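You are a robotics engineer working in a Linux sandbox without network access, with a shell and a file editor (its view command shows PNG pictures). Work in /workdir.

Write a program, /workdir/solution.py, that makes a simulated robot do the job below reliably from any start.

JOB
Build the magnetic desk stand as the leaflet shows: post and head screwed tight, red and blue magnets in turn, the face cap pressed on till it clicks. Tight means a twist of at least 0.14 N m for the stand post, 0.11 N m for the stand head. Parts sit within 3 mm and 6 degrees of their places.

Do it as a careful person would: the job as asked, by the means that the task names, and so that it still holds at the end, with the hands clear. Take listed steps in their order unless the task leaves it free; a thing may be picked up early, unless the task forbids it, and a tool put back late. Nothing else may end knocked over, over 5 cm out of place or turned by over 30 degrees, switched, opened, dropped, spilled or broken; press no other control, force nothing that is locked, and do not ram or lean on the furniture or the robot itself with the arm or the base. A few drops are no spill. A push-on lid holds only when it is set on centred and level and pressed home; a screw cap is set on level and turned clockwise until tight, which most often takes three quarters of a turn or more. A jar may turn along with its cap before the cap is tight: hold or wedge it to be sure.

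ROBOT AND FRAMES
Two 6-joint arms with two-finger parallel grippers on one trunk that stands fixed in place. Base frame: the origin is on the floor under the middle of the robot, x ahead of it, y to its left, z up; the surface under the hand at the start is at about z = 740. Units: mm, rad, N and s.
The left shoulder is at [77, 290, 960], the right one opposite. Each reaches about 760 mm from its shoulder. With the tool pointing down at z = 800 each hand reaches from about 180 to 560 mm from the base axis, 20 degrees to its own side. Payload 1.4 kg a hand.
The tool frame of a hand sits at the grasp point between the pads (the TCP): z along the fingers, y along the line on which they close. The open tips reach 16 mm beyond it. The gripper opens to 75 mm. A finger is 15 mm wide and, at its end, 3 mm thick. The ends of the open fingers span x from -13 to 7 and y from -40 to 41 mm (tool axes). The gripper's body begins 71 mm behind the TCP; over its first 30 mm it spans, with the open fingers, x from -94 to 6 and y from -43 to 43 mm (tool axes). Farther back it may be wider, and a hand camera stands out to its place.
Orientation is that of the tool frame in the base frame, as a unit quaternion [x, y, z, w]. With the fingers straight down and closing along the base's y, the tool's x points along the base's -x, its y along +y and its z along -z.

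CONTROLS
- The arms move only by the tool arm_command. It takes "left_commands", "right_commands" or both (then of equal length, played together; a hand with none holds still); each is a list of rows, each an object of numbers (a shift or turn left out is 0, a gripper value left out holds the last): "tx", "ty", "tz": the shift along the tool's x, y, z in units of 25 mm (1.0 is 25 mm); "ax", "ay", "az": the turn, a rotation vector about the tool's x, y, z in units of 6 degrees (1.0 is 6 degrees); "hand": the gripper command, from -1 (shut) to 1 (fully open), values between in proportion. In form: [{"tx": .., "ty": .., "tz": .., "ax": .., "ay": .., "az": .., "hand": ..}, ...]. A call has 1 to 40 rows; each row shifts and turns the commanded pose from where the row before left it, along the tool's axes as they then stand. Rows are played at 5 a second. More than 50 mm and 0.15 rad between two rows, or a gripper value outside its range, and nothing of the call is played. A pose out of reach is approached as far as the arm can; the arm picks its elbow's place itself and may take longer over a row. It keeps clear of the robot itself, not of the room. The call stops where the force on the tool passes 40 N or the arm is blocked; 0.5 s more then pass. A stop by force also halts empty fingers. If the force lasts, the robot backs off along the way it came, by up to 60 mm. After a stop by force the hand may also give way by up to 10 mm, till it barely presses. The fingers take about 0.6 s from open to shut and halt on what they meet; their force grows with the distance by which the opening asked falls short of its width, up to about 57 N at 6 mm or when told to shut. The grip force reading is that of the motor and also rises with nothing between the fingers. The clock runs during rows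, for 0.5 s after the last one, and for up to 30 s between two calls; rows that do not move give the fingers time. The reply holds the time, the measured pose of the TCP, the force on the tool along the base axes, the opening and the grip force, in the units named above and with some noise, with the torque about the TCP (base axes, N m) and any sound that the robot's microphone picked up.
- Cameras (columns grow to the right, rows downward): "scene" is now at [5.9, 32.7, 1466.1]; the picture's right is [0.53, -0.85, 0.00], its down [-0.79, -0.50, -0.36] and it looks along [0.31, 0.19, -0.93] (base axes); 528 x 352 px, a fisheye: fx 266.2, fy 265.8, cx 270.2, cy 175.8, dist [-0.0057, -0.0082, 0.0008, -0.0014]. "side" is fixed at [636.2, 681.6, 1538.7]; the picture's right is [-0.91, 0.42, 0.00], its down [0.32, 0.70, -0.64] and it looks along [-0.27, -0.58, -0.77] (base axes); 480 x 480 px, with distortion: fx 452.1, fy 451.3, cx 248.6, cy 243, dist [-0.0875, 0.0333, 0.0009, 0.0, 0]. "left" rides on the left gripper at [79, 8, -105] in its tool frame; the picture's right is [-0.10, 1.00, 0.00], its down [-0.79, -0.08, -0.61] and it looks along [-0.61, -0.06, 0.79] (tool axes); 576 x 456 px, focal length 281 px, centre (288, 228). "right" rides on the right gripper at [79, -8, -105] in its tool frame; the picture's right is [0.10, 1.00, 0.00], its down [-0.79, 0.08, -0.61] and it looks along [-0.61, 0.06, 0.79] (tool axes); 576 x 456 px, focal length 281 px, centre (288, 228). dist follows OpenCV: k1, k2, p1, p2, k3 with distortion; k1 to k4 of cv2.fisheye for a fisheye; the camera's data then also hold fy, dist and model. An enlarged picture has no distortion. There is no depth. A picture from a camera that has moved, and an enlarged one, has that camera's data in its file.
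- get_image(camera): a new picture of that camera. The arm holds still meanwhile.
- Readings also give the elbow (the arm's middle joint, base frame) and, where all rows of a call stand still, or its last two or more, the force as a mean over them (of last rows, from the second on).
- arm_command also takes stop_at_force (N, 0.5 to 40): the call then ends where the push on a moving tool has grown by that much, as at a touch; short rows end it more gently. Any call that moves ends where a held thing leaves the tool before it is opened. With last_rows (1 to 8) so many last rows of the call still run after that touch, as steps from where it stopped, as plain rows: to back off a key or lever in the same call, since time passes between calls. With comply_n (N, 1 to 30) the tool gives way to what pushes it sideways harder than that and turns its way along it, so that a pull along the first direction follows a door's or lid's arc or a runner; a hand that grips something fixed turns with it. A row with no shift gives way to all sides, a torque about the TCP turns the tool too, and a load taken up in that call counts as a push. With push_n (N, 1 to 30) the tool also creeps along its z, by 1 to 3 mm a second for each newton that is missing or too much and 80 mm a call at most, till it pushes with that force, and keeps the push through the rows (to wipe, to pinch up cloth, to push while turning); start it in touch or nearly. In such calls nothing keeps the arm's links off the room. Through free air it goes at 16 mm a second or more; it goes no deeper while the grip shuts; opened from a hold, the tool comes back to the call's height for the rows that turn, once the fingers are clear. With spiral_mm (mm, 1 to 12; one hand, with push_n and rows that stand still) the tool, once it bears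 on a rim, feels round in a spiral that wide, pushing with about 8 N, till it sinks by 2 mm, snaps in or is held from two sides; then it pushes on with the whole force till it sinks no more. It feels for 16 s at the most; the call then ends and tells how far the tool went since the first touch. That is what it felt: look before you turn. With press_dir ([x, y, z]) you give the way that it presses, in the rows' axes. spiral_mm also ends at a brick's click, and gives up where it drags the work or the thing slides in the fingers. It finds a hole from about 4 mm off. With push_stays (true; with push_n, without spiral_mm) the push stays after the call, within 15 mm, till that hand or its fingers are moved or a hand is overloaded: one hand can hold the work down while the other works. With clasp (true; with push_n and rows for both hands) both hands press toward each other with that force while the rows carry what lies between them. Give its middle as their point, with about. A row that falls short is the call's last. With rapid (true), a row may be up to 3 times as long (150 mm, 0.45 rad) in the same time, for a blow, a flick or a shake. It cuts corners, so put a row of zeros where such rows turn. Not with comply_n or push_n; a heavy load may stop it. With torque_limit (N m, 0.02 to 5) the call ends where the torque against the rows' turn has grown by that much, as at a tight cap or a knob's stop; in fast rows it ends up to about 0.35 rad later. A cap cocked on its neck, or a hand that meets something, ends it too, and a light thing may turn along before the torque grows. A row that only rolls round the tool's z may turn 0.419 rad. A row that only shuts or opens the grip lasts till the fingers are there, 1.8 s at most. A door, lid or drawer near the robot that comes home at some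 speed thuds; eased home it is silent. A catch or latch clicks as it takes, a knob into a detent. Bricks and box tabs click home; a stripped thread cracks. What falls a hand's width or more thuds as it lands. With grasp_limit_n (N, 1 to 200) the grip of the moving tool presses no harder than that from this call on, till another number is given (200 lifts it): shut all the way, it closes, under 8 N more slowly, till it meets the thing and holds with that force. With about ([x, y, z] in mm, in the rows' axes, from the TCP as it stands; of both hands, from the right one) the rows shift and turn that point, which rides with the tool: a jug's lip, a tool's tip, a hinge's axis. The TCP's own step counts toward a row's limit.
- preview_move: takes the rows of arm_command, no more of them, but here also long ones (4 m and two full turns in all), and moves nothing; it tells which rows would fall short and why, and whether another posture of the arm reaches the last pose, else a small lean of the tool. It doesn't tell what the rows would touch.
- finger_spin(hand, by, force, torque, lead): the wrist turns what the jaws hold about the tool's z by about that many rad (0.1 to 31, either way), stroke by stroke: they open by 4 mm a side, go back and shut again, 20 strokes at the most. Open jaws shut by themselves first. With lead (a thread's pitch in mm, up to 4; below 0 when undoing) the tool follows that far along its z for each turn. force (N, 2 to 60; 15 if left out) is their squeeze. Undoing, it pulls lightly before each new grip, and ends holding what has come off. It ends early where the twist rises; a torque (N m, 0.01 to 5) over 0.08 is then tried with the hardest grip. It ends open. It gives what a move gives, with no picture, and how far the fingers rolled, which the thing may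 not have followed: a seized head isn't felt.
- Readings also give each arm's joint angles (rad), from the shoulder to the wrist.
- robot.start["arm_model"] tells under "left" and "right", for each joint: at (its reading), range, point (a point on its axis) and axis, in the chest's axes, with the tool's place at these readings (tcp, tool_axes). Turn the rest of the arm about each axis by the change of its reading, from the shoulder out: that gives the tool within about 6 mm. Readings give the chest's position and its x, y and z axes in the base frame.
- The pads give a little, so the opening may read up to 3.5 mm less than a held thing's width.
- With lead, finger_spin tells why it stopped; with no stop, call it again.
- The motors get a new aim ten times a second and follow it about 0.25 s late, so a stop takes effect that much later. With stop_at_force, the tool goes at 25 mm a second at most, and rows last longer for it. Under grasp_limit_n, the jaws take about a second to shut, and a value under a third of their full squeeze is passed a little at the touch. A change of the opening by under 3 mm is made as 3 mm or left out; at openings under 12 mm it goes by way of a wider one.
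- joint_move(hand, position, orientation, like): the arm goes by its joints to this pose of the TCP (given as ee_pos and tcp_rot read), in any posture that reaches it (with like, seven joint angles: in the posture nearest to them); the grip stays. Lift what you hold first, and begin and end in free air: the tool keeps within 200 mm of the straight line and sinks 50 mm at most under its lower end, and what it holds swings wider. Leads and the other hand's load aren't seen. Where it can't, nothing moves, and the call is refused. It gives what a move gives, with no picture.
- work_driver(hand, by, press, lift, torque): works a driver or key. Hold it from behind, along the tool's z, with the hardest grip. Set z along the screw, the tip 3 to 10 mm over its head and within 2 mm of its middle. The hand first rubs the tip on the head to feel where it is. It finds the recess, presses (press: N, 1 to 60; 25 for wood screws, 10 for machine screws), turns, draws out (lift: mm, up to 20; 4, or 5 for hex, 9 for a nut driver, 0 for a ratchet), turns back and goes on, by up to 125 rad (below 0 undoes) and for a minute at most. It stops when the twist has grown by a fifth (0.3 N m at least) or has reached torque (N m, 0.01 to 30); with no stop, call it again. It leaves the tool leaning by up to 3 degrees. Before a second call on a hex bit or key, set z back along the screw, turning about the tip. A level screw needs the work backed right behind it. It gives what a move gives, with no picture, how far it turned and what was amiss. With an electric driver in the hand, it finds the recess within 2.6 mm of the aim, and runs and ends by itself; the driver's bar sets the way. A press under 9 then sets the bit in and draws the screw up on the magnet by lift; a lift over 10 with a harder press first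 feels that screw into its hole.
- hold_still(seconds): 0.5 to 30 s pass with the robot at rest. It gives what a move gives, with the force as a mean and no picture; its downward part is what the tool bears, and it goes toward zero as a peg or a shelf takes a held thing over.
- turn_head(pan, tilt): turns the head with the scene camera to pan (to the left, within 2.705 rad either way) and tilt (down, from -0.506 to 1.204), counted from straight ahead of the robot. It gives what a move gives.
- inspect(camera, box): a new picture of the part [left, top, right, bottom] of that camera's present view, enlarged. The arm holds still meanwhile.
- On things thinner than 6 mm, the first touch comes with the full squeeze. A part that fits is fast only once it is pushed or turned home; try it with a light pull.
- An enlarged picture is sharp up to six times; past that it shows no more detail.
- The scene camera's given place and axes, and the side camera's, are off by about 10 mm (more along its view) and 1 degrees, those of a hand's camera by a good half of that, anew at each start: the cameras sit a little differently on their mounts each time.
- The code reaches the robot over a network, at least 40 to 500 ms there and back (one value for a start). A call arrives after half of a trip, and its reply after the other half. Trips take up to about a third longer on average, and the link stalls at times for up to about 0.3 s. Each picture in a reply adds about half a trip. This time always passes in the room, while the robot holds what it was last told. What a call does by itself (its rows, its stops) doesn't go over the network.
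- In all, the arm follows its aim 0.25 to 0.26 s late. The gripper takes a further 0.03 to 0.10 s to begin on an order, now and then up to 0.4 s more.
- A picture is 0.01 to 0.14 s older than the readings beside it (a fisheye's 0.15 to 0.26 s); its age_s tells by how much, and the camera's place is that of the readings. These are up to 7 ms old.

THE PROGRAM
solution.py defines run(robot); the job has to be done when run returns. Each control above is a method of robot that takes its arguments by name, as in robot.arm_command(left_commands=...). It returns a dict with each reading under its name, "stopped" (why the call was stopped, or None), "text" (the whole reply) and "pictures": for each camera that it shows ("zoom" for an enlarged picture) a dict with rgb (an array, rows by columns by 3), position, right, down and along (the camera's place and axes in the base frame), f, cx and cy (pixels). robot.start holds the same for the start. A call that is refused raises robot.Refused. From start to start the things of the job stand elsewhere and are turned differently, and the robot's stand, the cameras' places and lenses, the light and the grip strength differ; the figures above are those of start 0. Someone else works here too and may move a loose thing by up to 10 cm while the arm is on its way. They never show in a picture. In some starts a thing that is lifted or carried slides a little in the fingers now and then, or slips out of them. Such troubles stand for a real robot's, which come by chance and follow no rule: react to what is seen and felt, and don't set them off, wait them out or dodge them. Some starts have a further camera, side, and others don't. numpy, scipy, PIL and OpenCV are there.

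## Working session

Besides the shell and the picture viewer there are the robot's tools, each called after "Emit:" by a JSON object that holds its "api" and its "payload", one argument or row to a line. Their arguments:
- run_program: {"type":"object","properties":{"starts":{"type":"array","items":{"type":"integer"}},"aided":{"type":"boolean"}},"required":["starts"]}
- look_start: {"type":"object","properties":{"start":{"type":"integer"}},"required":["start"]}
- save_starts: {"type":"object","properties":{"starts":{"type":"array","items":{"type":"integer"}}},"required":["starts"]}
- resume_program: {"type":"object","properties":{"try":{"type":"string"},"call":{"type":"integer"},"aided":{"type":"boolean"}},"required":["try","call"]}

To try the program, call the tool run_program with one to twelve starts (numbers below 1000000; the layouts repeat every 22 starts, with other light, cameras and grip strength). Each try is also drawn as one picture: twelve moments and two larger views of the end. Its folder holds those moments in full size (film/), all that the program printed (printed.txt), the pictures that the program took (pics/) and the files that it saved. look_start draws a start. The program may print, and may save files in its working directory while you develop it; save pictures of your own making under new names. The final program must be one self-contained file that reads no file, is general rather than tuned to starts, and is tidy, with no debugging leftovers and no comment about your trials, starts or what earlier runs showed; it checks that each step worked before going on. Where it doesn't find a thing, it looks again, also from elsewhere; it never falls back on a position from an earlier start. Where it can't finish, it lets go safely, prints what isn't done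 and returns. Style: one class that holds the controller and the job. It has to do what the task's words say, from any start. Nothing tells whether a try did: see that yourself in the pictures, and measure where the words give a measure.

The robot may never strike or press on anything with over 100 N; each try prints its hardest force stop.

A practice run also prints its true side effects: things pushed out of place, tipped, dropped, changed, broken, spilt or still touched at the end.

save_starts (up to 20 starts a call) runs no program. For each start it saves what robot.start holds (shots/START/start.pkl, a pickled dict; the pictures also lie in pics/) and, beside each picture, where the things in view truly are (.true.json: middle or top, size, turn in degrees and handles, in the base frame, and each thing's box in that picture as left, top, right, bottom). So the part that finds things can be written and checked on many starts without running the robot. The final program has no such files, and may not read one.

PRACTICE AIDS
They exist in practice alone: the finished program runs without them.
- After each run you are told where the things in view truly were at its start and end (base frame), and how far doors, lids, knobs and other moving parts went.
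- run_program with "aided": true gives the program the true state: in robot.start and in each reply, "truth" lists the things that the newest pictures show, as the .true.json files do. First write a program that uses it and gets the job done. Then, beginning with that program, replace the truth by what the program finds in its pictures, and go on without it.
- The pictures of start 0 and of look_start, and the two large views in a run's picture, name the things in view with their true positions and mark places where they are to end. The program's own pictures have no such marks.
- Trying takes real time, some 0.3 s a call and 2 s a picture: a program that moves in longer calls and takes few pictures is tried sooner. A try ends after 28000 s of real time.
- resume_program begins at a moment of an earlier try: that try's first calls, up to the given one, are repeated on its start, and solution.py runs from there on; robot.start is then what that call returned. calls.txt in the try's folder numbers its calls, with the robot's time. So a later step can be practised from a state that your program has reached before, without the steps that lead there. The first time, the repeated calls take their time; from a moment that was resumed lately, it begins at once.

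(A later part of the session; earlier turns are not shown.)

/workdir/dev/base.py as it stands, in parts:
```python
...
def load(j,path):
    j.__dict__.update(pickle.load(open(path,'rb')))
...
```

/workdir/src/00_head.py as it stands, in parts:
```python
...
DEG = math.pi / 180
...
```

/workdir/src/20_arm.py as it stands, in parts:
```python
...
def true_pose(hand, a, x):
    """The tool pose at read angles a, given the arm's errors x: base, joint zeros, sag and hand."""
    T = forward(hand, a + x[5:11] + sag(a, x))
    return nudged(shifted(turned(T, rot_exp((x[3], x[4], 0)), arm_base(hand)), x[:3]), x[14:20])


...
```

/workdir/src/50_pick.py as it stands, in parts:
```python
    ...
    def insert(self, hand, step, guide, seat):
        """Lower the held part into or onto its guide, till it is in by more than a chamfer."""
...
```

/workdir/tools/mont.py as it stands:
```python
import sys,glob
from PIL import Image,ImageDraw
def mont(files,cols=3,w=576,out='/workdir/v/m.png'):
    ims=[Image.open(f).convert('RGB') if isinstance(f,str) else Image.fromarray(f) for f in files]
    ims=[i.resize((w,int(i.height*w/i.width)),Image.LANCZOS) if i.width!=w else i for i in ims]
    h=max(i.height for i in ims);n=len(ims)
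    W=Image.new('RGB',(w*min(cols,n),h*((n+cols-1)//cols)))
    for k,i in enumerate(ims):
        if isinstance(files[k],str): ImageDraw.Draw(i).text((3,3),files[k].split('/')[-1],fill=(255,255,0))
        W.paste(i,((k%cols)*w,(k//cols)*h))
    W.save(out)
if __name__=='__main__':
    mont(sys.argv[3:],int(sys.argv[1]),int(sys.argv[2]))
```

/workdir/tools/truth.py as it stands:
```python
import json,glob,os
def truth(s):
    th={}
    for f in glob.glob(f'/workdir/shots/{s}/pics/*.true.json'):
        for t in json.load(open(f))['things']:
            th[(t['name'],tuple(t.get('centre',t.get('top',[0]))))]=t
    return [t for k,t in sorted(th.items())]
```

```bash
cd /workdir && for s in 9 10 0; do echo "== $s"; cut -c1-260 runs/026_start$s/log.txt; done
```

```text
== 9
STOCK v1 foot(418,47) cover(402,364) head(417,-128) cap(509,-218) ballast(346,181) ballast(281,181) post(451,182) ring(300,311) red(484,-71) red(454,-37) red(340,-218) blue(356,-124) blue(236,-105) blue(280,-219) # 10
CAL right 9 res [1.16 1.54 1.11 0.13 0.21 0.25] off [-0.14  0.41  0.74  1.14  1.56 -0.91] lens [  83.37   -6.93 -101.7 ]
CAL left 9 res [0.91 1.93 1.42 0.36 0.28 0.16] off [ 0.   -0.3   1.14 -1.72  0.75 -2.33] lens [  88.13   11.17 -111.38]
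STATE cal call 74
PICK ballast left cost 8.34 pitch 10 lean 0 at [346. 182. 752.] calls 10 open 53.50 grasp [ 2.99  0.   22.18] # 88
 release ballast z 4.0 [-2.6, 1.2, 6.4]
SITS True ballast v27 stand 0.83 foot 0.82 ballast 0.85 [ 0.72  0.01 -0.94  0.44 -1.8   0.02] foot [419.94  49.14] -179.35 [([430.0, 50.0, 780.0], -90.0, 0)]
PICK ballast left cost 8.48 pitch 10 lean 0 at [281. 181. 752.] calls 10 open 53.50 grasp [ 3.7  -0.   22.75] # 128
   trim 12 False [ 1.81 -1.63  7.17]
 release ballast z 3.0 [-0.9, 0.8, 3.7]
SITS True ballast v33 stand 0.73 foot 0.85 ballast 0.72 [ 0.64 -0.02 -0.94  0.81 -0.37  0.29] foot [420.48  48.77] -179.30 [([430.0, 50.0, 780.0], -90.0, 0)]
PICK cover left cost 4.50 pitch 10 lean 0 at [403. 365. 752.] calls 11 open 23.80 grasp [ 5.25  0.   32.31] # 169
   trim 12 False [ 1.03 -0.99  2.86]
 release cover z 31.6 [-5.2, 2.5, 11.9]
SITS True cover v39 stand 0.70 foot 0.70 cover 0.61 [ 0.06 -0.03  0.06  0.04 -0.14  0.01] foot [419.07  45.85] -179.22 [([430.0, 50.0, 780.0], -90.0, 0)]
PICK ring left cost 10.40 pitch 10 lean 0 at [301. 312. 751.] calls 8 open 22.60 grasp [ 2.76  0.   19.62] # 209
 release ring z 32.3 [-1.9, 1.2, 1.2]
SITS True ring v45 stand 0.61 foot 0.66 ring 0.73 [ 0.01  0.4  -0.48 -0.11  0.02  0.02] foot [420.46  48.15] -179.26 [([430.0, 50.0, 780.0], -90.0, 0)]
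 see v46 post 0.52 [453.51 182.45 751.95] tilt 0.11
 see v47 post 0.70 [452.2  181.7  751.81] tilt 0.14
PICK post left cost 0.01 pitch 10 lean 0 at [451. 183. 752.] calls 12 open 19.00 grasp [10.05  0.   61.58] # 238
 watch v48 post 0.84 stand 0.65 foot 0.71 guide [ 0.17 -0.12 -0.54] held [-1.06 -0.97 19.17 -0.82 -0.9  -0.06] grasp [ 9.6   0.04 61.53]
 watch v49 post 0.83 stand 0.65 foot 0.71 guide [ 0.16 -0.06 -0.29] held [ 1.77 -2.7  11.93 -0.82 -1.07  0.24] grasp [ 9.56  0.04 61.53]
 watch v50 post 0.89 stand 0.62 foot 0.67 guide [ 0.27 -0.19 -0.61] held [-0.61  0.39 -0.85  0.33  0.28  0.07] grasp [ 9.43  0.04 61.54]
 release post z 48.6 [-1.0, 0.4, 0.0]
SITS True post v51 stand 0.64 foot 0.72 post 0.90 [-0.64  0.12 -0.87 -0.02 -0.23  0.  ] foot [421.05  47.98] -179.21 [([430.0, 50.0, 780.0], -90.0, 0)]
strokes 29.00 left [  10.     45.08 -114.92]
strokes 22.00 right [ 20.   119.02 -30.98]
 screw v52 stand 0.60 foot 0.67 post 0.88 rise 49.11
 screw v53 stand 0.59 foot 0.79 post 0.93 rise 48.44
 stroke 160 False 0.03 -0.00 0.02 F [-3.5, 0.9, 9.3] e [-1.4 -0.8 -0.9] 0.6 left 4.2 [([430.0, 51.0, 849.0], 92.0, 0)] [([430.0, 51.0, 780.0], -90.0, 0)] # 267
 screw v54 stand 0.58 foot 0.78 post 0.92 rise 47.89
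 stroke 160 False 0.07 0.06 0.03 F [-1.5, -0.2, 9.7] e [-0.7 -0.8 -1.1] 0.5 left 3.6 [([431.0, 51.0, 849.0], -68.0, 0)] [([431.0, 51.0, 780.0], -91.0, 0)] # 277
 screw v55 stand 0.59 foot 0.78 post 0.93 rise 47.34
 stroke 160 False 0.06 0.06 0.06 F [-2.4, 0.2, 9.4] e [-1.4 -1.4 -1.8] 0.4 left 3.0 [([431.0, 52.0, 848.0], 133.0, 0)] [([431.0, 52.0, 780.0], -91.0, 0)] # 287
 screw v56 stand 0.60 foot 0.77 post 0.93 rise 46.81
 stroke 160 False 0.04 0.08 0.05 F [-1.8, -0.2, 9.4] e [-1.3 -1.5 -1.3] 0.7 left 2.3 [([432.0, 52.0, 848.0], -26.0, 0)] [([432.0, 52.0, 780.0], -91.0, 0)] # 297
 screw v57 stand 0.60 foot 0.78 post 0.93 rise 46.23
 stroke 160 False 0.04 0.03 0.04 F [-1.8, 0.4, 8.7] e [-1.4 -1.8 -1.3] 0.7 left 1.7 [([432.0, 52.0, 847.0], 175.0, 0)] [([432.0, 52.0, 780.0], -91.0, 0)] # 307
 screw v58 stand 0.60 foot 0.80 post 0.94 rise 45.56
 stroke 161 False 0.05 0.07 0.04 0.03 0.10 0.07 0.02 0.04 0.07 0.05 F [-3.9, 0.7, 16.7] e [-2.4 -2.7 -3.6] 0.5 left 1.0 [([433.0, 53.0, 847.0], 14.0, 0)] [([433.0, 53.0, 780.0], -92.0, 0)] # 325
 screw v59 stand 0.59 foot 0.77 post 0.94 rise 44.71
 stroke 168 False 0.05 0.06 0.05 0.03 0.08 0.06 0.04 0.05 0.07 0.07 0.04 0.01 0.04 0.06 F [-1.2, -0.1, 17.5] e [-2.9 -3.  -4.6] 0.5 left 0.1 [([434.0, 53.0, 846.0], -153.0, 0)] [([434.0, 53.0, 780.0], -92.0, 0)] # 347
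 screw v60 stand 0.53 foot 0.72 post 0.93 rise 42.06
 stroke 168 False 0.08 0.04 -0.01 0.03 0.03 0.03 0.03 0.05 0.02 0.05 0.02 0.09 -0.01 0.03 F [-1.1, -1.0, 18.3] e [-2.  -2.2 -2.9] 0.7 left -0.0 [([435.0, 53.0, 845.0], 39.0, 0)] [([435.0, 53.0, 780.0], -93.0, 0)] # 371
 screw v61 stand 0.47 foot 0.22 post 0.42 rise 37.47
 stroke 162 False 0.04 0.05 0.07 0.06 0.06 0.05 0.08 0.09 0.04 0.06 0.03 0.11 0.23 0.20* 0.28 0.21* 0.29 0.25* F [-2.3, 0.2, 16.2] e [-3.8 -3.5 -4.1] 0.7 left -0.0 [([437.0, 54.0, 845.0], -118.0, 0)] [([437.0, 54.0, 780.0], -94.0, 0)] # 404
TROUBLE the stand is not seen v62 stand 0.32
STOCK v64 head(417,-128) cap(509,-218) red(454,-37) red(484,-71) red(340,-218) blue(356,-124) blue(280,-219) blue(236,-105) # 419
strokes 28.00 left [  10.     46.16 -113.84]
strokes 21.00 right [ 20.   118.56 -26.44]
TROUBLE the stand is not seen v65 stand 0.15
TROUBLE the stand is not seen v67 other 0.96 stand 0.28
TROUBLE the stand is not seen v69 other 0.96 stand 0.29
TROUBLE the stand is not seen v71 other 0.96 stand 0.26
lag [0.27 1.31 0.95 0.71 0.71 0.64] [0.39 1.2  1.02 0.77 0.74 0.82] kick [1.   2.52 2.   1.13 1.32 0.66 1.   2.59 2.   0.54 1.88 2.43]
== 10
STOCK v1 foot(378,38) cover(425,355) head(425,-109) cap(409,-226) ballast(244,175) ballast(309,174) post(414,173) ring(266,305) red(469,17) red(294,-226) red(222,-38) blue(491,-220) blue(234,-225) blue(202,8) # 10
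CAL right 9 res [1.15 1.47 1.23 0.2  0.24 0.32] off [-1.27  0.08  0.9   3.29  1.52 -0.74] lens [ 81.19 -10.97 -93.67]
CAL left 9 res [0.9  1.05 0.75 0.19 0.16 0.21] off [ 0.21  0.31  0.78  3.63 -2.75 -1.82] lens [  73.94   14.1  -100.32]
STATE cal call 72
PICK ballast left cost 8.58 pitch 10 lean 0 at [309. 175. 752.] calls 11 open 53.50 grasp [ 3.   -0.   22.74] # 86
 release ballast z 4.2 [-1.0, 0.5, 2.2]
SITS True ballast v27 stand 0.83 foot 0.83 ballast 0.74 [ 0.63  0.32 -0.84  0.72 -0.32  0.29] foot [380.51  39.31] -0.48 [([379.0, 50.0, 780.0], -90.0, 0)]
PICK ballast left cost 10.07 pitch 5 lean 0 at [244. 175. 752.] calls 8 open 53.50 grasp [ 2.75  0.   22.49] # 114
 release ballast z 3.7 [-1.3, 0.9, 3.7]
SITS True ballast v33 stand 0.73 foot 0.76 ballast 0.96 [ 0.73 -0.65 -1.    0.77 -2.61 -0.74] foot [379.84  39.47] -0.43 [([379.0, 50.0, 780.0], -90.0, 0)]
PICK cover left cost 4.50 pitch 10 lean 0 at [425. 356. 752.] calls 7 open 23.80 grasp [ 5.43  0.   31.57] # 144
 release cover z 31.4 [-4.6, 4.7, 13.9]
SITS True cover v39 stand 0.72 foot 0.72 cover 0.61 [-0.11  0.09  0.5  -0.13 -0.46  0.02] foot [379.87  37.39] -0.83 [([379.0, 50.0, 780.0], -90.0, 0)]
  !call 164 arm_command None ["left hand out of reach, approached as far as the arm can: row 10 (row 10: the arm would meet the robot's body; short by 12.0 mm and 0.035 rad)"]
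   steer miss [-2.09  1.59 -2.51  0.91  0.2  -0.01] at [ 0.07 -0.18  2.5   0.72  0.03 -0.01] # 164
   steer miss [-2.29  0.61 -1.63  0.96 -0.05 -0.22] at [ 0.07  0.12  2.5   0.42  0.03 -0.01] # 165
   steer miss [-2.11  0.49 -1.48  0.82  0.02  0.02] at [ 0.07  0.17  2.5   0.38  0.03 -0.01] # 167
   trim 12 False [56.03  2.77 40.2 ]
   steer miss [-2.05  0.24 -0.    1.52  0.17  0.06] at [0.07 0.6  2.12 0.74 0.04 0.  ] # 180
   trim 12 False [81.32  2.1  55.18]
TROUBLE the fingers did not close on the ring v41 ring 0.77
   steer miss [ 0.08  0.93 -3.52 -0.36  0.04  0.1 ] at [ 0.02  0.34  1.47  1.5   0.07 -0.02] # 198
   steer miss [-2.81  0.84 -1.69  0.17 -0.38  0.45] at [ 0.87  0.01  1.82  1.32  0.   -0.  ] # 199
STOCK v43 head(425,-109) cap(409,-226) post(414,173) ring(266,305) red(469,17) red(294,-226) red(222,-37) blue(491,-220) blue(234,-225) blue(202,8) # 205
  !call 206 arm_command None ["left hand out of reach, approached as far as the arm can: row 9 (row 9: the arm would meet the robot's body; short by 5.0 mm and 0.017 rad)"]
   steer miss [ 10.4   17.52 -13.15  -3.63  -0.74  -0.04] at [ 0.07 -0.95  2.5   1.49  0.03 -0.02] # 206
   steer miss [  9.94   4.57 -16.85  13.31  -0.5   -1.51] at [ 0.07  0.12  2.5   0.42  0.03 -0.02] # 207
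   steer miss [ 10.22   4.71 -16.85  13.34  -0.55  -0.61] at [ 0.07  0.18  2.5   0.38  0.03 -0.02] # 209
  !call 213 arm_command None ['left hand out of reach, approached as far as the arm can: row 1 (row 1: joint 4 at its end (1 is at the shoulder); short by 12.0 mm and 0.035 rad)']
  !call 214 arm_command None ['left hand out of reach, approached as far as the arm can: row 1 (row 1: joint 4 at its end (1 is at the shoulder); short by 20.0 mm and 0.122 rad)']
  !call 215 arm_command None ['left hand out of reach, approached as far as the arm can: row 2 (row 2: joint 4 at its end (1 is at the shoulder); short by 9.0 mm and 0.087 rad)']
  !call 216 arm_command None ['left hand out of reach, approached as far as the arm can: row 1 (row 1: joint 4 at its end (1 is at the shoulder); short by 6.0 mm and 0.052 rad)']
  !call 217 arm_command None ['left hand out of reach, approached as far as the arm can: row 1 (row 1: joint 4 at its end (1 is at the shoulder); short by 8.0 mm and 0.052 rad)']
  !call 218 arm_command None ['left hand out of reach, approached as far as the arm can: row 1 (row 1: joint 4 at its end (1 is at the shoulder); short by 8.0 mm and 0.052 rad)']
  !call 219 arm_command None ['left hand out of reach, approached as far as the arm can: row 1 (row 1: joint 4 at its end (1 is at the shoulder); short by 10.0 mm and 0.052 rad)']
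  !call 220 arm_command None ['left hand out of reach, approached as far as the arm can: row 1 (row 1: joint 4 at its end (1 is at the shoulder); short by 9.0 mm and 0.052 rad)']
  !call 221 arm_command None ['left hand out of reach, approached as far as the arm can: row 1 (row 1: joint 4 at its end (1 is at the shoulder); short by 9.0 mm and 0.052 rad)']
   trim 12 False [182.41  38.08 104.62]
   steer miss [ 9.95 -8.73  0.   -3.4  -2.3   3.92] at [ 0.11  1.32  0.99  1.5  -0.04 -0.25] # 222
  !call 224 arm_command stopped in row 3 (left hand): the force on the tool passed its limit at 40 N (the readings are from after the stop); the commanded pose is now the measured one ['stopped in row 3 (left hand): the force on the tool passed its limit at 40
TROUBLE the arm was stopped: stopped in row 3 (left hand): the force on the tool passed its limit at 40 N (the readings are from after the stop); the commanded pose is now the measured one v45 ring 0.76
   steer miss [-0.03  1.04 -0.   -2.63 -0.12 -0.06] at [ 0.28  1.05  1.33  1.5  -0.12 -0.15] # 227
   steer miss [-1.82 -0.87 -1.51  1.07  1.53 -1.65] at [ 0.87  0.01  1.82  1.32  0.   -0.  ] # 229
STOCK v47 head(425,-109) cap(409,-226) post(414,173) ring(266,305) red(469,17) red(294,-226) red(222,-38) blue(491,-220) blue(234,-225) blue(202,8) # 235
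  !call 236 arm_command None ["left hand out of reach, approached as far as the arm can: row 10 (row 10: the arm would meet the robot's body; short by 16.0 mm and 0.052 rad)"]
   steer miss [ 14.24  17.99 -13.36  -2.67   0.33   0.15] at [ 0.07 -0.99  2.5   1.5   0.03 -0.03] # 236
   steer miss [ 13.82   4.49 -16.11  13.79   0.21  -0.92] at [ 0.07  0.12  2.5   0.42  0.03 -0.03] # 237
   steer miss [ 13.63   4.61 -15.79  13.67   0.18  -0.33] at [ 0.07  0.18  2.5   0.38  0.03 -0.03] # 239
  !call 243 arm_command None ['left hand out of reach, approached as far as the arm can: row 1 (row 1: joint 4 at its end (1 is at the shoulder); short by 8.0 mm and 0.017 rad)']
  !call 244 arm_command None ['left hand out of reach, approached as far as the arm can: row 1 (row 1: joint 4 at its end (1 is at the shoulder); short by 11.0 mm and 0.07 rad)']
  !call 245 arm_command None ['left hand out of reach, approached as far as the arm can: row 1 (row 1: joint 4 at its end (1 is at the shoulder); short by 4.0 mm and 0.035 rad)']
  !call 246 arm_command None ['left hand out of reach, approached as far as the arm can: row 1 (row 1: joint 4 at its end (1 is at the shoulder); short by 6.0 mm and 0.052 rad)']
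  !call 247 arm_command None ['left hand out of reach, approached as far as the arm can: row 1 (row 1: joint 4 at its end (1 is at the shoulder); short by 8.0 mm and 0.052 rad)']
  !call 248 arm_command None ['left hand out of reach, approached as far as the arm can: row 1 (row 1: joint 4 at its end (1 is at the shoulder); short by 9.0 mm and 0.052 rad)']
  !call 249 arm_command None ['left hand out of reach, approached as far as the arm can: row 1 (row 1: joint 4 at its end (1 is at the shoulder); short by 8.0 mm and 0.052 rad)']
  !call 250 arm_command None ['left hand out of reach, approached as far as the arm can: row 1 (row 1: joint 4 at its end (1 is at the shoulder); short by 8.0 mm and 0.052 rad)']
  !call 251 arm_command None ['left hand out of reach, approached as far as the arm can: row 1 (row 1: joint 4 at its end (1 is at the shoulder); short by 9.0 mm and 0.07 rad)']
   trim 12 False [143.84  63.91 103.1 ]
   steer miss [ 15.08 -12.68   0.    -3.09  -1.41   5.15] at [ 0.13  1.39  1.12  1.5  -0.2  -0.23] # 252
  !call 258 arm_command None ["left hand out of reach, approached as far as the arm can: row 1 (row 1: the arm would meet the robot's body; short by 6.0 mm and 0.052 rad)"]
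  !call 259 arm_command None ["left hand out of reach, approached as far as the arm can: row 4 (row 4: the arm would meet the robot's body; short by 10.0 mm and 0.07 rad)"]
  !call 262 arm_command None ["left hand out of reach, approached as far as the arm can: row 2 (row 2: the arm would meet the robot's body; short by 10.0 mm and 0.087 rad)"]
  !call 263 arm_command None ["left hand out of reach, approached as far as the arm can: row 1 (row 1: the arm would meet the robot's body; short by 12.0 mm and 0.087 rad)"]
  !call 264 arm_command None ["left hand out of reach, approached as far as the arm can: row 1 (row 1: the arm would meet the robot's body; short by 13.0 mm and 0.087 rad)"]
   trim 12 False [-64.45 -34.14  85.08]
TROUBLE the fingers did not close on the ring v49 ring 0.76
   steer miss [13.16 -0.71 -0.   -0.72  0.19  0.94] at [ 0.34  0.8   2.    1.46 -0.38  0.27] # 269
   steer miss [14.64 -0.68  0.44 -1.43 -1.69  1.67] at [ 0.87  0.01  1.82  1.32  0.   -0.  ] # 271
STOCK v51 head(425,-109) cap(409,-226) post(414,174) ring(266,305) red(469,18) red(294,-226) red(222,-37) blue(491,-220) blue(234,-225) blue(202,8) # 277
  !call 278 arm_command None ["left hand out of reach, approached as far as the arm can: row 12 (row 12: the arm would meet the robot's body; short by 16.0 mm and 0.087 rad)"]
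   steer miss [ 34.35  14.3  -11.08  -3.02  -2.05   3.34] at [ 0.06 -0.92  2.5   1.46  0.03  0.04] # 278
   steer miss [ 31.57   2.7  -13.68  10.24  -1.71  -1.9 ] at [0.06 0.12 2.5  0.42 0.03 0.04] # 279
   steer miss [ 31.56   3.3  -13.82  10.58  -1.68   0.23] at [0.05 0.15 2.53 0.37 0.03 0.03] # 281
  !call 286 arm_command None ['left hand out of reach, approached as far as the arm can: row 1 (row 1: joint 4 at its end (1 is at the shoulder); short by 18.0 mm and 0.035 rad)']
  !call 287 arm_command None ['left hand out of reach, approached as far as the arm can: row 2 (row 2: joint 4 at its end (1 is at the shoulder); short by 31.0 mm and 0.087 rad)']
  !call 288 arm_command None ['left hand out of reach, approached as far as the arm can: row 2 (row 2: joint 4 at its end (1 is at the shoulder); short by 26.0 mm and 0.087 rad)']
  !call 290 arm_command None ["left hand out of reach, approached as far as the arm can: row 1 (row 1: the arm can't take that pose from this posture; short by 30.0 mm and 0.105 rad)"]
   trim 12 False [279.39 264.11 160.75]
  !call 295 arm_command None ['left hand out of reach, approached as far as the arm can: row 8 (row 8: the arm is stretched; short by 14.0 mm and 0.035 rad)']
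  !call 296 arm_command None ['left hand out of reach, approached as far as the arm can: row 1 (row 1: the arm is stretched; short by 8.0 mm and 0.017 rad)']
  !call 297 arm_command None ['left hand out of reach, approached as far as the arm can: row 1 (row 1: the arm is stretched; short by 12.0 mm and 0.035 rad)']
   steer miss [140.12 -10.73  -0.   116.48  57.46 -90.92] at [-2.    1.45  0.45 -1.5  -1.45  2.03] # 297
TROUBLE the ring is not where it was v53 ring 0.00
  !call 299 arm_command None ['left hand out of reach, approached as far as the arm can: row 21 (row 21: joint 6 at its end (1 is at the shoulder); short by 12.0 mm and 0.122 rad)']
  !call 300 arm_command None ['left hand out of reach, approached as far as the arm can: row 1 (row 1: joint 6 at its end (1 is at the shoulder); short by 11.0 mm and 0.122 rad)']
   steer miss [-0.    0.16 -2.94  1.43 -0.56 -1.2 ] at [ 0.39  0.98  0.73  0.34 -1.31 -2.03] # 302
  !call 303 arm_command None ['left hand out of reach, approached as far as the arm can: row 21 (row 21: the arm is stretched; short by 12.0 mm and 0.017 rad)']
  !call 304 arm_command None ['left hand out of reach, approached as far as the arm can: row 1 (row 1: the arm is stretched; short by 17.0 mm and 0.07 rad)']
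   steer miss [  62.05  103.19  -84.5   -44.23  -75.02 -108.44] at [ 0.87 -0.68  1.82  1.5   0.   -0.  ] # 304
  !call 305 arm_command None ['left hand out of reach, approached as far as the arm can: row 2 (row 2: joint 6 at its end (1 is at the shoulder); short by 18.0 mm and 0.105 rad)']
  !call 306 arm_command None ['left hand out of reach, approached as far as the arm can: row 1 (row 1: joint 6 at its end (1 is at the shoulder); short by 17.0 mm and 0.087 rad)']
   steer miss [  62.8    64.93  -83.69  -37.69  -73.15 -116.54] at [ 0.87  0.01  1.82  1.32  0.   -0.  ] # 306
STOCK v55 head(425,-109) cap(409,-226) post(414,173) ring(266,305) red(469,17) red(294,-226) red(222,-38) blue(491,-220) blue(234,-225) blue(202,8) # 312
  !call 313 arm_command None ['left hand out of reach, approached as far as the arm can: row 1 (row 1: joint 6 at its end (1 is at the shoulder); short by 26.0 mm and 0.105 rad)']
   steer miss [ 0.05  4.76 -6.58 -3.59  0.49 -0.55] at [ 1.97  1.07  0.45  0.73 -1.28 -2.03] # 313
  !call 314 arm_command None ['left hand out of reach, approached as far as the arm can: row 9 (row 9: joint 1, 6 at its end (1 is at the shoulder); short by 31.0 mm and 0.07 rad)']
   steer miss [126.82  81.42 -70.1  -17.26 -68.47  -6.73] at [ 0.07 -1.    2.5   1.5   0.03 -0.02] # 315
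  !call 316 arm_command None ['left hand out of reach, approached as far as the arm can: row 11 (row 11: joint 1 at its end (1 is at the shoulder); short by 10.0 mm and 0.035 rad)']
  !call 317 arm_command None ["left hand out of reach, approached as far as the arm can: row 5 (row 5: the arm can't take that pose from this posture; short by 4.0 mm and 0.017 rad)"]
   steer miss [ 136.83   49.05 -121.67   35.59  -75.78  -63.54] at [ 0.07  0.12  2.5   0.42  0.03 -0.02] # 317
TROUBLE the ring is not where it was v56 ring 0.00
lag [0.55 1.09 1.39 1.46 0.76 1.15] [0.42 1.28 1.   0.68 0.83 0.74] kick [1.   2.63 2.   0.52 2.2  0.52 1.   0.76 2.   2.6  0.44 2.6 ]
== 0
STOCK v1 foot(496,63) cover(548,387) head(557,-80) cap(586,-230) ballast(361,199) ballast(426,199) post(535,199) ring(383,330) red(624,77) red(414,-201) red(426,-54) blue(452,-94) blue(312,-91) blue(354,-201) # 10
CAL right 8 res [0.8  1.33 1.09 0.13 0.25 0.33] off [-0.91  0.06  0.84  1.27  2.46 -1.24] lens [  78.16   -5.74 -103.75]
CAL left 9 res [0.73 1.27 1.27 0.21 0.2  0.24] off [ 0.43  0.77  0.41  2.35 -3.47 -0.94] lens [ 73.18  11.37 -96.78]
STATE cal call 69
PICK ballast left cost 8.26 pitch 10 lean 0 at [427. 199. 752.] calls 11 open 53.40 grasp [ 3.23  0.   23.31] # 84
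 release ballast z 2.6 [-5.1, 2.2, 1.7]
SITS True ballast v26 stand 0.76 foot 0.77 ballast 0.66 [ 0.49 -0.69 -0.86  1.04 -0.3  -0.28] foot [499.12  64.53] -0.09 [([480.0, 50.0, 780.0], -90.0, 0)]
  !call 115 arm_command stopped in row 8 (left hand): the held thing left the tool; the commanded pose is now the measured one ['stopped in row 8 (left hand): the held thing left the tool; the commanded pose is now the measured one']
TROUBLE the arm was stopped: stopped in row 8 (left hand): the held thing left the tool; the commanded pose is now the measured one v28 ballast 0.84
STOCK v30 cover(548,387) head(557,-80) cap(586,-230) ballast(362,200) post(531,198) ring(383,330) red(624,77) red(426,-54) red(414,-201) blue(452,-94) blue(312,-91) blue(354,-201) # 124
PICK ballast left cost 9.57 pitch 10 lean 0 at [363. 200. 752.] calls 14 open 53.40 grasp [ 3.19 -0.   22.69] # 141
  !call 142 arm_command stopped in row 6 (left hand): the held thing left the tool; the commanded pose is now the measured one ['stopped in row 6 (left hand): the held thing left the tool; the commanded pose is now the measured one']
TROUBLE the arm was stopped: stopped in row 6 (left hand): the held thing left the tool; the commanded pose is now the measured one v32 ballast 0.84 ballast 0.69
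STOCK v34 cover(548,387) head(557,-80) cap(586,-230) ballast(351,201) post(531,198) ring(382,330) red(624,77) red(426,-54) red(414,-201) blue(452,-94) blue(354,-201) blue(312,-91) # 151
PICK ballast left cost 9.40 pitch 10 lean 0 at [352. 202. 752.] calls 9 open 53.40 grasp [ 2.43  0.   22.47] # 163
 release ballast z 3.1 [-2.7, 1.3, 3.1]
SITS True ballast v40 stand 0.68 foot 0.72 ballast 0.75 [ 0.97 -0.69 -1.26  0.71 -2.05 -0.3 ] foot [498.66  65.27] -0.03 [([480.0, 50.0, 780.0], -90.0, 0)]
PICK cover left cost 4.50 pitch 10 lean 0 at [548. 387. 752.] calls 9 open 23.80 grasp [ 4.36 -0.   32.16] # 199
 release cover z 31.3 [-5.4, 3.1, 9.1]
SITS True cover v46 stand 0.69 foot 0.69 cover 0.59 [-0.28 -0.12  0.01  0.11 -0.37  0.01] foot [498.72  63.35] 0.40 [([480.0, 50.0, 780.0], -90.0, 0)]
PICK ring left cost 10.29 pitch 10 lean 0 at [383. 330. 751.] calls 11 open 22.80 grasp [ 1.98 -0.   18.99] # 233
 release ring z 32.5 [-2.1, 2.4, 0.4]
SITS True ring v52 stand 0.60 foot 0.71 ring 0.68 [-0.01  0.48 -0.49 -0.33 -0.04 -0.  ] foot [497.2  61.5] 0.28 [([480.0, 50.0, 780.0], -90.0, 0)]
 see v53 post 0.50 [533.92 196.89 752.04] tilt 0.15
 see v54 post 0.58 [532.31 197.35 751.77] tilt 0.24
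   trim 12 False [-0.25 -0.01 -0.27]
PICK post left cost 0.03 pitch 10 lean 0 at [532. 199. 752.] calls 18 open 19.00 grasp [ 9.77  0.   61.03] # 273
  !call 274 arm_command stopped in row 6 (left hand): the held thing left the tool; the commanded pose is now the measured one ['stopped in row 6 (left hand): the held thing left the tool; the commanded pose is now the measured one']
TROUBLE the arm was stopped: stopped in row 6 (left hand): the held thing left the tool; the commanded pose is now the measured one v54 post 0.58
STOCK v56 head(557,-80) cap(586,-230) post(531,198) red(624,77) red(426,-54) red(414,-201) blue(452,-94) blue(312,-90) blue(354,-201) # 283
 see v57 post 0.49 [533.4  200.07 751.96] tilt 0.22
 see v58 post 0.60 [532.53 197.83 751.83] tilt 0.08
PICK post left cost 1.03 pitch 10 lean 0 at [532. 199. 752.] calls 13 open 19.00 grasp [ 9.95  0.   61.49] # 299
 watch v59 post 0.78 stand 0.65 foot 0.68 guide [ 0.05 -0.05 -0.18] held [ 0.86 -0.67 19.16 -0.64 -0.57 -0.08] grasp [ 9.17  0.31 61.44]
 watch v60 post 0.80 stand 0.64 foot 0.68 guide [ 0.03 -0.02  0.13] held [ 1.43  0.7   7.19 -0.02 -0.17 -0.01] grasp [ 9.1   0.4  61.48]
 watch v61 post 0.86 stand 0.61 foot 0.65 guide [ 0.11 -0.09 -0.63] held [-0.41  0.36 -0.86  0.47  0.64 -0.07] grasp [ 8.54  0.37 61.4 ]
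 release post z 48.4 [-3.1, 2.3, 1.4]
SITS True post v62 stand 0.63 foot 0.65 post 0.85 [-0.37  0.22 -0.41 -0.15 -0.37  0.  ] foot [498.42  62.22] -0.07 [([480.0, 50.0, 780.0], -90.0, 0)]
strokes 29.00 left [  10.     51.54 -108.46]
strokes 12.00 right [ 35.   104.61 -25.39]
 screw v63 stand 0.59 foot 0.53 post 0.90 rise 49.63
 screw v64 stand 0.59 foot 0.69 post 0.88 rise 49.08
 stroke 160 False 0.07 0.08 0.10 F [0.3, -0.9, 11.6] e [-5.3 -3.5 -0.7] 0.5 left 4.7 [([479.0, 51.0, 849.0], 107.0, 0)] [([479.0, 51.0, 780.0], -91.0, 0)] # 332
 screw v65 stand 0.61 foot 0.67 post 0.87 rise 48.49
 stroke 160 False 0.05 0.07 0.09 F [1.0, -1.6, 10.8] e [-6.3 -2.1 -4.9] 0.3 left 4.0 [([477.0, 52.0, 849.0], -54.0, 0)] [([476.0, 52.0, 780.0], -95.0, 0)] # 344
 screw v66 stand 0.58 foot 0.69 post 0.87 rise 47.81
 stroke 160 False 0.02 0.09 0.07 F [1.7, -2.2, 10.0] e [-5.5 -2.5 -4.9] 0.5 left 3.4 [([475.0, 52.0, 848.0], 146.0, 0)] [([475.0, 52.0, 780.0], -97.0, 0)] # 355
 screw v67 stand 0.53 foot 0.62 post 0.86 rise 47.24
 stroke 160 False 0.05 0.08 0.10 F [1.7, -2.5, 10.5] e [-6.7 -3.  -4.7] 0.4 left 2.7 [([472.0, 53.0, 848.0], -14.0, 0)] [([472.0, 53.0, 780.0], -101.0, 0)] # 366
 screw v68 stand 0.45 foot 0.57 post 0.53 rise 46.84
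 stroke 160 False 0.01 0.07 0.06 F [0.0, -1.9, 11.2] e [-6.8 -2.  -1.6] 0.4 left 1.8 [([470.0, 54.0, 847.0], -174.0, 0)] [([470.0, 54.0, 780.0], -104.0, 0)] # 376
TROUBLE the stand is not seen v69 stand 0.27
STOCK v71 head(557,-80) cap(586,-229) red(624,77) red(426,-54) red(414,-201) blue(452,-93) blue(312,-90) blue(354,-201) # 391
strokes 28.00 left [  10.     51.67 -108.33]
strokes 13.00 right [ 30.   105.59 -19.41]
TROUBLE the stand is not seen v72 stand 0.15
TROUBLE the stand is not seen v74 other 0.94 stand 0.23
TROUBLE the stand is not seen v76 other 0.94 stand 0.23
TROUBLE the stand is not seen v78 other 0.95 stand 0.22
lag [0.12 1.33 1.17 0.66 0.78 0.7 ] [0.39 1.18 0.98 0.7  0.74 0.85] kick [1.   2.79 2.   1.94 0.44 2.25 1.   2.17 2.   0.62 2.2  1.3 ]
```

```bash
cd /workdir && python3 tools/mont.py 4 480 runs/026_start9/v/0{58,59,60,61,62,65}.png runs/026_start0/v/0{68,69}.png
```

```text
(no output)
```

View /workdir/v/m.png

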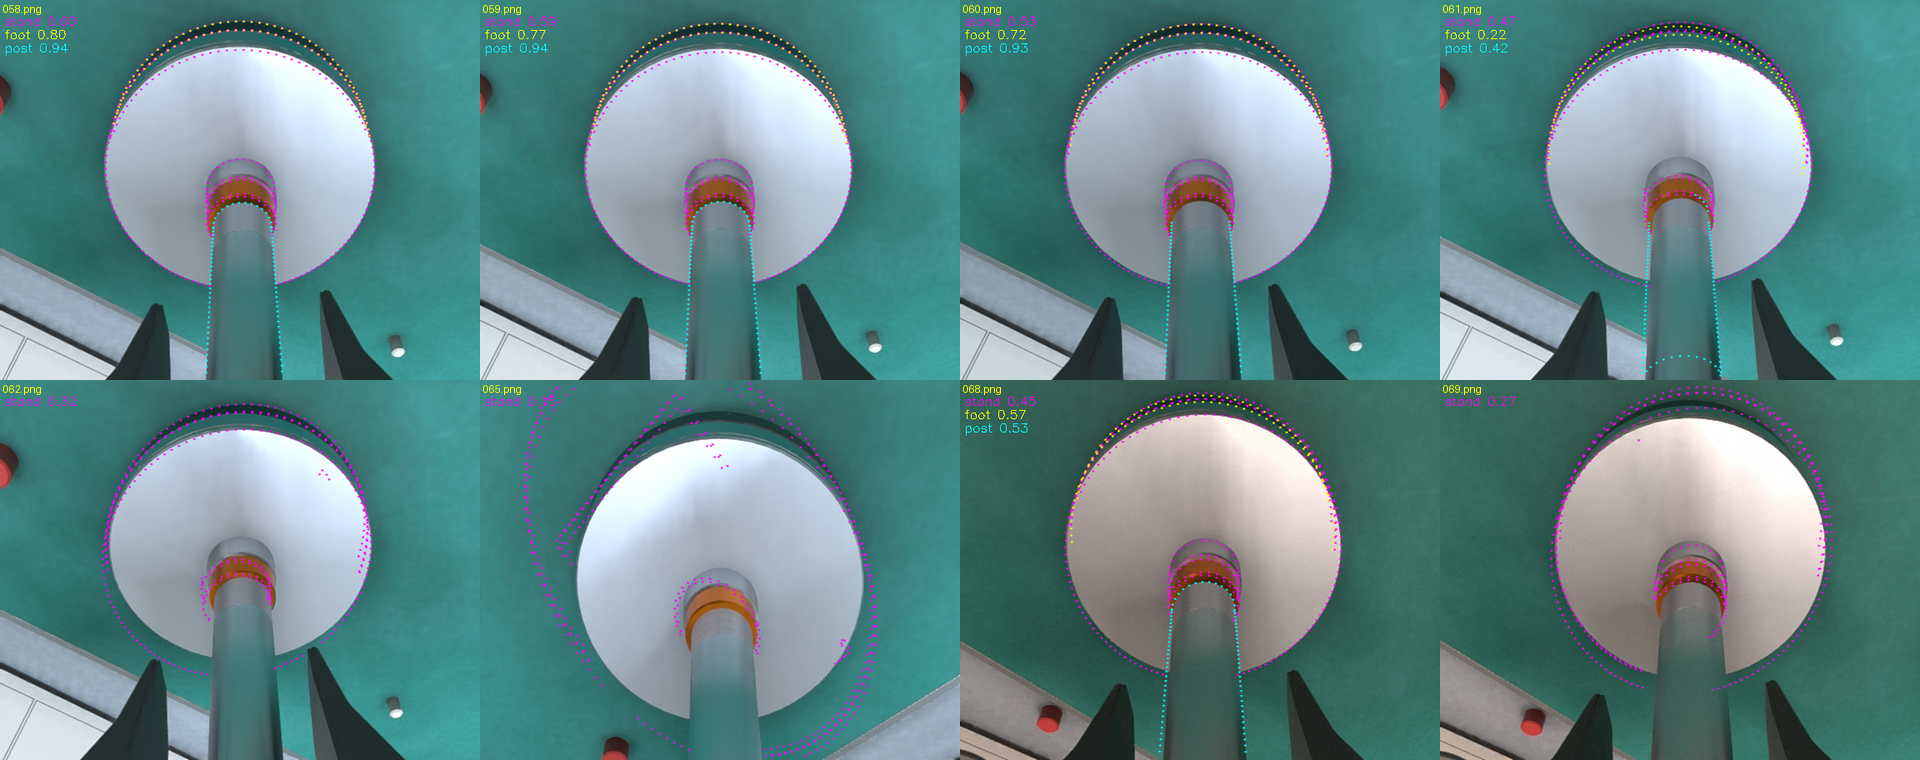

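```bash
cd /workdir && cat tools/vis.py | head -30; cat > /tmp/c1.py <<'E'
import pickle,sys
sys.path.insert(0,'/workdir/tools')
from vis import *
np.set_printoptions(precision=1,suppress=True,linewidth=200)
for s in (9,10,0):
    st=pickle.load(open(f'/workdir/runs/026_start{s}/state_cal.pkl','rb'))
    W=pickle.load(open(f'/workdir/runs/026_start{s}/wr.pkl','rb'))
    rows=[w for w in W if w[5]=='cover']
    print(s)
    for h,aim,a,F,M,k in rows[-8:]:
        T=true_pose(h,a,st['errors'][h]);print('  ',T[:3,3],(aim-a)/DEG,F,M)
E
python3 /tmp/c1.py; grep -c . runs/026_start3/log.txt; cut -c1-220 runs/026_start3/log.txt | grep -v '^ screw\|^ watch\|^ see' | head -50
```

```text
import sys,pickle,glob,os
sys.path.insert(0,'/workdir/tools')
for f in sorted(glob.glob('/workdir/src/[0-2]*.py')): exec(compile(open(f).read(),f,'exec'))
from mont import mont
from truth import truth
np.set_printoptions(precision=2,suppress=True,linewidth=200)
def campose(c): 
    U,_,V=np.linalg.svd(np.array([c['right'],c['down'],c['along']]).T);return frame(c['position'],U@V)
def draw(view,items,scale=1,crop=None):
    im=cv2.resize(view['rgb'],None,fx=scale,fy=scale,interpolation=cv2.INTER_CUBIC).copy()
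    for (shape,T),col in zip(items,[(255,0,255),(255,255,0),(0,255,255),(255,128,0)]*5):
        _,px,_=seen_edges(view,shape,T,7)
        for p in px: cv2.circle(im,tuple(np.round(((p+.5)*scale-.5)*16).astype(int)),10,col,-1,cv2.LINE_AA,4)
    return im
def load_views(run,idx):
    V=pickle.load(open(glob.glob(f'/workdir/runs/{run}*/views.pkl')[0],'rb'));out=[]
    for i in idx:
        o=V[i];v=make_view(dict(rgb=o['rgb'],f=o['f'],cx=o['centre'][0]+.5,cy=o['centre'][1]+.5),o['pose']);out.append({**o,**v})
    return out
def last_fit(v,kind):
    f=[f for f in v['fits'].values() if f[0]==kind][-1];v['screens']=f[4];return f[1]
9
   [420.6  48.8 831. ] [ 0.2 -0.3 -0.2 -0.   0.1  0. ] [0.8, -0.8, -1.1] [0.02, 0.03, 0.01]
   [421.2  48.1 831. ] [ 0.2 -0.3 -0.2  0.2 -0.   0. ] [0.2, -0.5, -1.3] [-0.02, 0.0, 0.04]
   [419.7  49.  830.9] [ 0.2 -0.3 -0.2 -0.4  0.   0. ] [1.7, 0.2, -0.8] [-0.07, 0.02, -0.04]
   [420.8  48.  831. ] [ 0.3 -0.3 -0.2  0.3  0.   0. ] [-1.1, 0.1, -0.8] [-0.02, -0.01, -0.04]
   [419.   49.5 821.3] [ 0.2  1.4 -0.2  0.2  0.  -0. ] [-1.5, 0.9, -0.3] [-0.01, 0.02, -0.01]
   [418.4  47.5 815.8] [-0.2  4.   0.8 -4.2  0.9 -0. ] [-5.2, 2.5, 11.9] [-0.11, -0.03, -0.01]
   [418.4  47.2 817.4] [-0.2 -0.1 -0.1 -0.2  0.1 -0. ] [0.7, -0.9, 4.2] [-0.04, -0.02, 0.01]
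   [418.4  47.1 817.5] [-0.2 -0.3 -0.2 -0.   0.   0. ] [0.2, 0.0, -0.2] [-0.01, -0.02, -0.02]
10
   [379.8  38.9 834.3] [-0.3 -0.3 -0.2 -0.5 -0.  -0. ] [-1.0, 0.7, -2.0] [-0.02, -0.01, 0.02]
   [380.9  37.6 834.4] [-0.2 -0.3 -0.2  0.4  0.   0. ] [1.0, -0.9, -1.3] [0.01, -0.02, 0.01]
   [379.7  36.3 834.1] [-0.2 -0.3 -0.2  0.   0.6  0.1] [0.8, 0.2, -1.4] [0.01, 0.06, -0.01]
   [379.2  35.7 834.2] [-0.2 -0.3 -0.2  0.   0.3 -0. ] [0.4, 0.4, -0.5] [0.0, 0.02, -0.01]
   [376.4  37.5 821.1] [-0.2  1.3 -0.4  0.5  0.1 -0. ] [-0.8, 1.5, -0.3] [0.01, 0.0, 0.04]
   [376.7  37.  814.8] [-0.4  4.5  0.3 -3.9  0.9 -0.4] [-4.6, 4.7, 13.9] [-0.06, 0.07, 0.0]
   [377.1  37.  817.5] [-0.4  0.  -0.  -0.4  0.1 -0.1] [-1.7, 1.3, 1.9] [-0.01, -0.03, 0.02]
   [376.2  35.8 817.8] [-0.2 -0.2 -0.2 -0.  -0.   0. ] [-1.0, 0.8, -0.5] [-0.01, 0.01, 0.0]
0
   [498.7  62.6 836.4] [ 0.3 -0.2 -0.2 -0.   0.6 -0. ] [0.5, -0.5, -1.4] [-0.03, 0.0, -0.04]
   [498.3  64.  836.4] [ 0.3 -0.2 -0.3 -0.2 -0.4 -0.1] [0.0, 0.0, -2.0] [0.01, 0.03, 0.02]
   [499.3  63.  836.4] [ 0.3 -0.3 -0.2  0.3  0.2 -0. ] [1.0, -0.8, -0.1] [0.0, -0.03, 0.01]
   [499.   63.1 836.3] [ 0.2 -0.3 -0.3 -0.   0.  -0. ] [-0.8, -0.6, -1.5] [0.02, 0.02, 0.03]
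   [495.7  64.8 817.1] [0.3 0.8 0.1 0.2 0.  0. ] [-3.0, 2.5, -1.1] [0.0, -0.02, -0.01]
   [496.3  64.4 815.2] [ 0.3  3.8  0.8 -3.6 -0.  -0.9] [-5.4, 3.1, 9.1] [-0.01, -0.03, -0.04]
   [496.7  64.7 817.8] [ 0.2  0.  -0.1 -0.2 -0.  -0. ] [0.8, -0.6, 4.2] [0.01, -0.01, -0.03]
   [496.8  64.7 818. ] [ 0.2 -0.3 -0.2 -0.   0.  -0. ] [1.3, -0.5, -0.6] [0.02, 0.01, 0.01]
54
STOCK v1 foot(481,14) cover(475,306) head(488,-202) cap(549,-275) ballast(344,148) ballast(409,148) post(514,149) ring(363,278) red(584,49) red(509,-57) red(403,-252) blue(432,-117) blue(335,47) blue(343,-252) # 11
CAL right 9 res [1.21 1.39 0.92 0.13 0.19 0.24] off [ 0.32 -0.1   0.36  0.58 -0.55  0.58] lens [ 76.53   2.07 -91.34]
   steer miss [-0.17 -0.08 -2.27  1.31  0.    0.01] at [ 0.5   0.75  0.64  1.5   0.28 -1.46] # 43
CAL left 9 res [1.66 1.54 1.35 0.19 0.13 0.39] off [ 0.68 -1.35  1.78 -5.77  0.19  0.91] lens [  83.59   11.23 -102.35]
STATE cal call 74
PICK ballast left cost 9.88 pitch 20 lean 0 at [409. 149. 752.] calls 6 open 53.50 grasp [ 5.32  0.   23.04] # 84
 release ballast z 2.8 [-1.7, 0.5, 1.2]
SITS True ballast v27 stand 0.82 foot 0.82 ballast 0.71 [ 0.58 -0.24 -1.28  0.01 -0.22 -0.19] foot [483.31  12.61] 0.46 [([480.0, 0.0, 780.0], -90.0, 0)]
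PICK ballast left cost 8.98 pitch 10 lean 0 at [344. 148. 752.] calls 9 open 53.50 grasp [ 3.59 -0.   23.31] # 112
 release ballast z 2.0 [-3.7, 2.3, 4.3]
SITS True ballast v33 stand 0.79 foot 0.80 ballast 0.77 [-0.82  0.15 -1.18  0.03 -0.47  0.11] foot [484.12  14.85] 0.73 [([480.0, 0.0, 780.0], -90.0, 0)]
PICK cover left cost 4.82 pitch 15 lean 0 at [475. 307. 752.] calls 8 open 23.50 grasp [ 6.97 -0.   32.68] # 142
 release cover z 31.8 [-5.5, 4.4, 9.5]
SITS True cover v39 stand 0.76 foot 0.76 cover 0.58 [-0.29  0.11 -0.56 -0.04  0.08  0.01] foot [482.88  12.65] 0.70 [([480.0, 0.0, 780.0], -90.0, 0)]
PICK ring left cost 9.70 pitch 15 lean 0 at [363. 278. 751.] calls 16 open 23.00 grasp [ 2.67  0.   19.27] # 180
 release ring z 41.8 [0.5, -0.4, 3.6]
SITS True ring v45 stand 0.68 foot 0.85 ring 0.78 [ 0.07 -0.34 -0.53 -0.03  0.13 -0.01] foot [484.65  14.67] 0.95 [([480.0, 0.0, 780.0], -90.0, 0)]
PICK post left cost 1.25 pitch 20 lean 0 at [514. 150. 752.] calls 9 open 18.90 grasp [19.07  0.   59.78] # 210
 release post z 48.5 [-0.5, 0.5, 0.1]
SITS True post v51 stand 0.67 foot 0.80 post 0.81 [-0.37  0.2  -0.93  0.05  0.13  0.  ] foot [482.93  12.2 ] 0.77 [([480.0, 0.0, 780.0], -90.0, 0)]
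strokes 16.00 left [ 25.    30.78 -94.22]
strokes 20.00 right [ 25.   111.48 -38.52]
 stroke 150 False 0.05 0.10 0.06 F [-4.4, -2.5, 8.8] e [-2.4 -0.2 -4.3] 0.2 left 4.2 [([480.0, 0.0, 849.0], 101.0, 0)] [([480.0, 0.0, 780.0], -90.0, 0)] # 245
 stroke 150 False 0.06 0.09 0.08 F [-2.7, -3.2, 7.9] e [-1.1 -0.8 -3.3] 0.3 left 3.6 [([480.0, -1.0, 849.0], -49.0, 0)] [([480.0, -1.0, 780.0], -90.0, 0)] # 256
 stroke 150 False 0.05 0.10 0.06 F [-3.0, -2.4, 9.8] e [-0.3 -0.9 -0. ] 0.3 left 3.0 [([480.0, -1.0, 848.0], 161.0, 0)] [([480.0, -1.0, 780.0], -90.0, 0)] # 265
 stroke 150 False 0.03 0.04 0.05 F [-2.4, -2.6, 11.0] e [-1.7 -0.2  0.8] 0.6 left 2.4 [([480.0, -1.0, 848.0], 11.0, 0)] [([480.0, -1.0, 780.0], -91.0, 0)] # 274
 stroke 150 False 0.02 0.08 0.09 F [-3.8, -2.4, 8.1] e [-2.9 -1.  -5.5] 0.6 left 1.9 [([480.0, -1.0, 847.0], -139.0, 0)] [([480.0, -1.0, 780.0], -91.0, 0)] # 292
 stroke 150 False 0.04 0.06 0.08 F [-1.7, -2.5, 9.2] e [-1.6 -0.6 -1.3] 0.7 left 1.4 [([480.0, -2.0, 847.0], 71.0, 0)] [([480.0, -2.0, 780.0], -91.0, 0)] # 308
 stroke 158 False 0.07 0.06 0.06 0.08 0.06 0.05 0.06 0.07 0.09 0.06 F [-1.8, -1.3, 18.8] e [-2.7 -0.6 -6.2] 0.7 left 0.9 [([480.0, -2.0, 846.0], -87.0, 0)] [([480.0, -2.0, 780.0], -91.0, 0)] # 326
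   trim 12 False [15.97 10.33 44.24]
TROUBLE the fingers did not close on the post v60 stand 0.44 foot 0.27 post 0.88
   steer miss [-0.09 -1.59  4.64 -1.72  0.04 -0.1 ] at [ 0.54  0.91  0.45  1.5   0.46 -1.37] # 347
STOCK v62 head(488,-202) cap(491,-204) red(584,49) red(509,-57) red(403,-252) blue(432,-118) blue(335,46) blue(343,-252) # 354
strokes 12.00 left [  40.     37.85 -102.15]
strokes 14.00 right [ 35.  105.9 -34.1]
TROUBLE the stand is not seen v63 stand 0.26
TROUBLE the stand is not seen v65 other 0.96 stand 0.33
TROUBLE the stand is not seen v67 other 0.96 stand 0.33
TROUBLE the stand is not seen v69 other 0.96 stand 0.32
lag [0.21 1.25 1.03 0.79 0.83 0.74] [0.29 1.24 1.01 0.74 0.75 0.76] kick [1.   2.35 2.   1.66 1.55 1.3  1.   2.2  2.   2.09 0.92 1.3 ]
```

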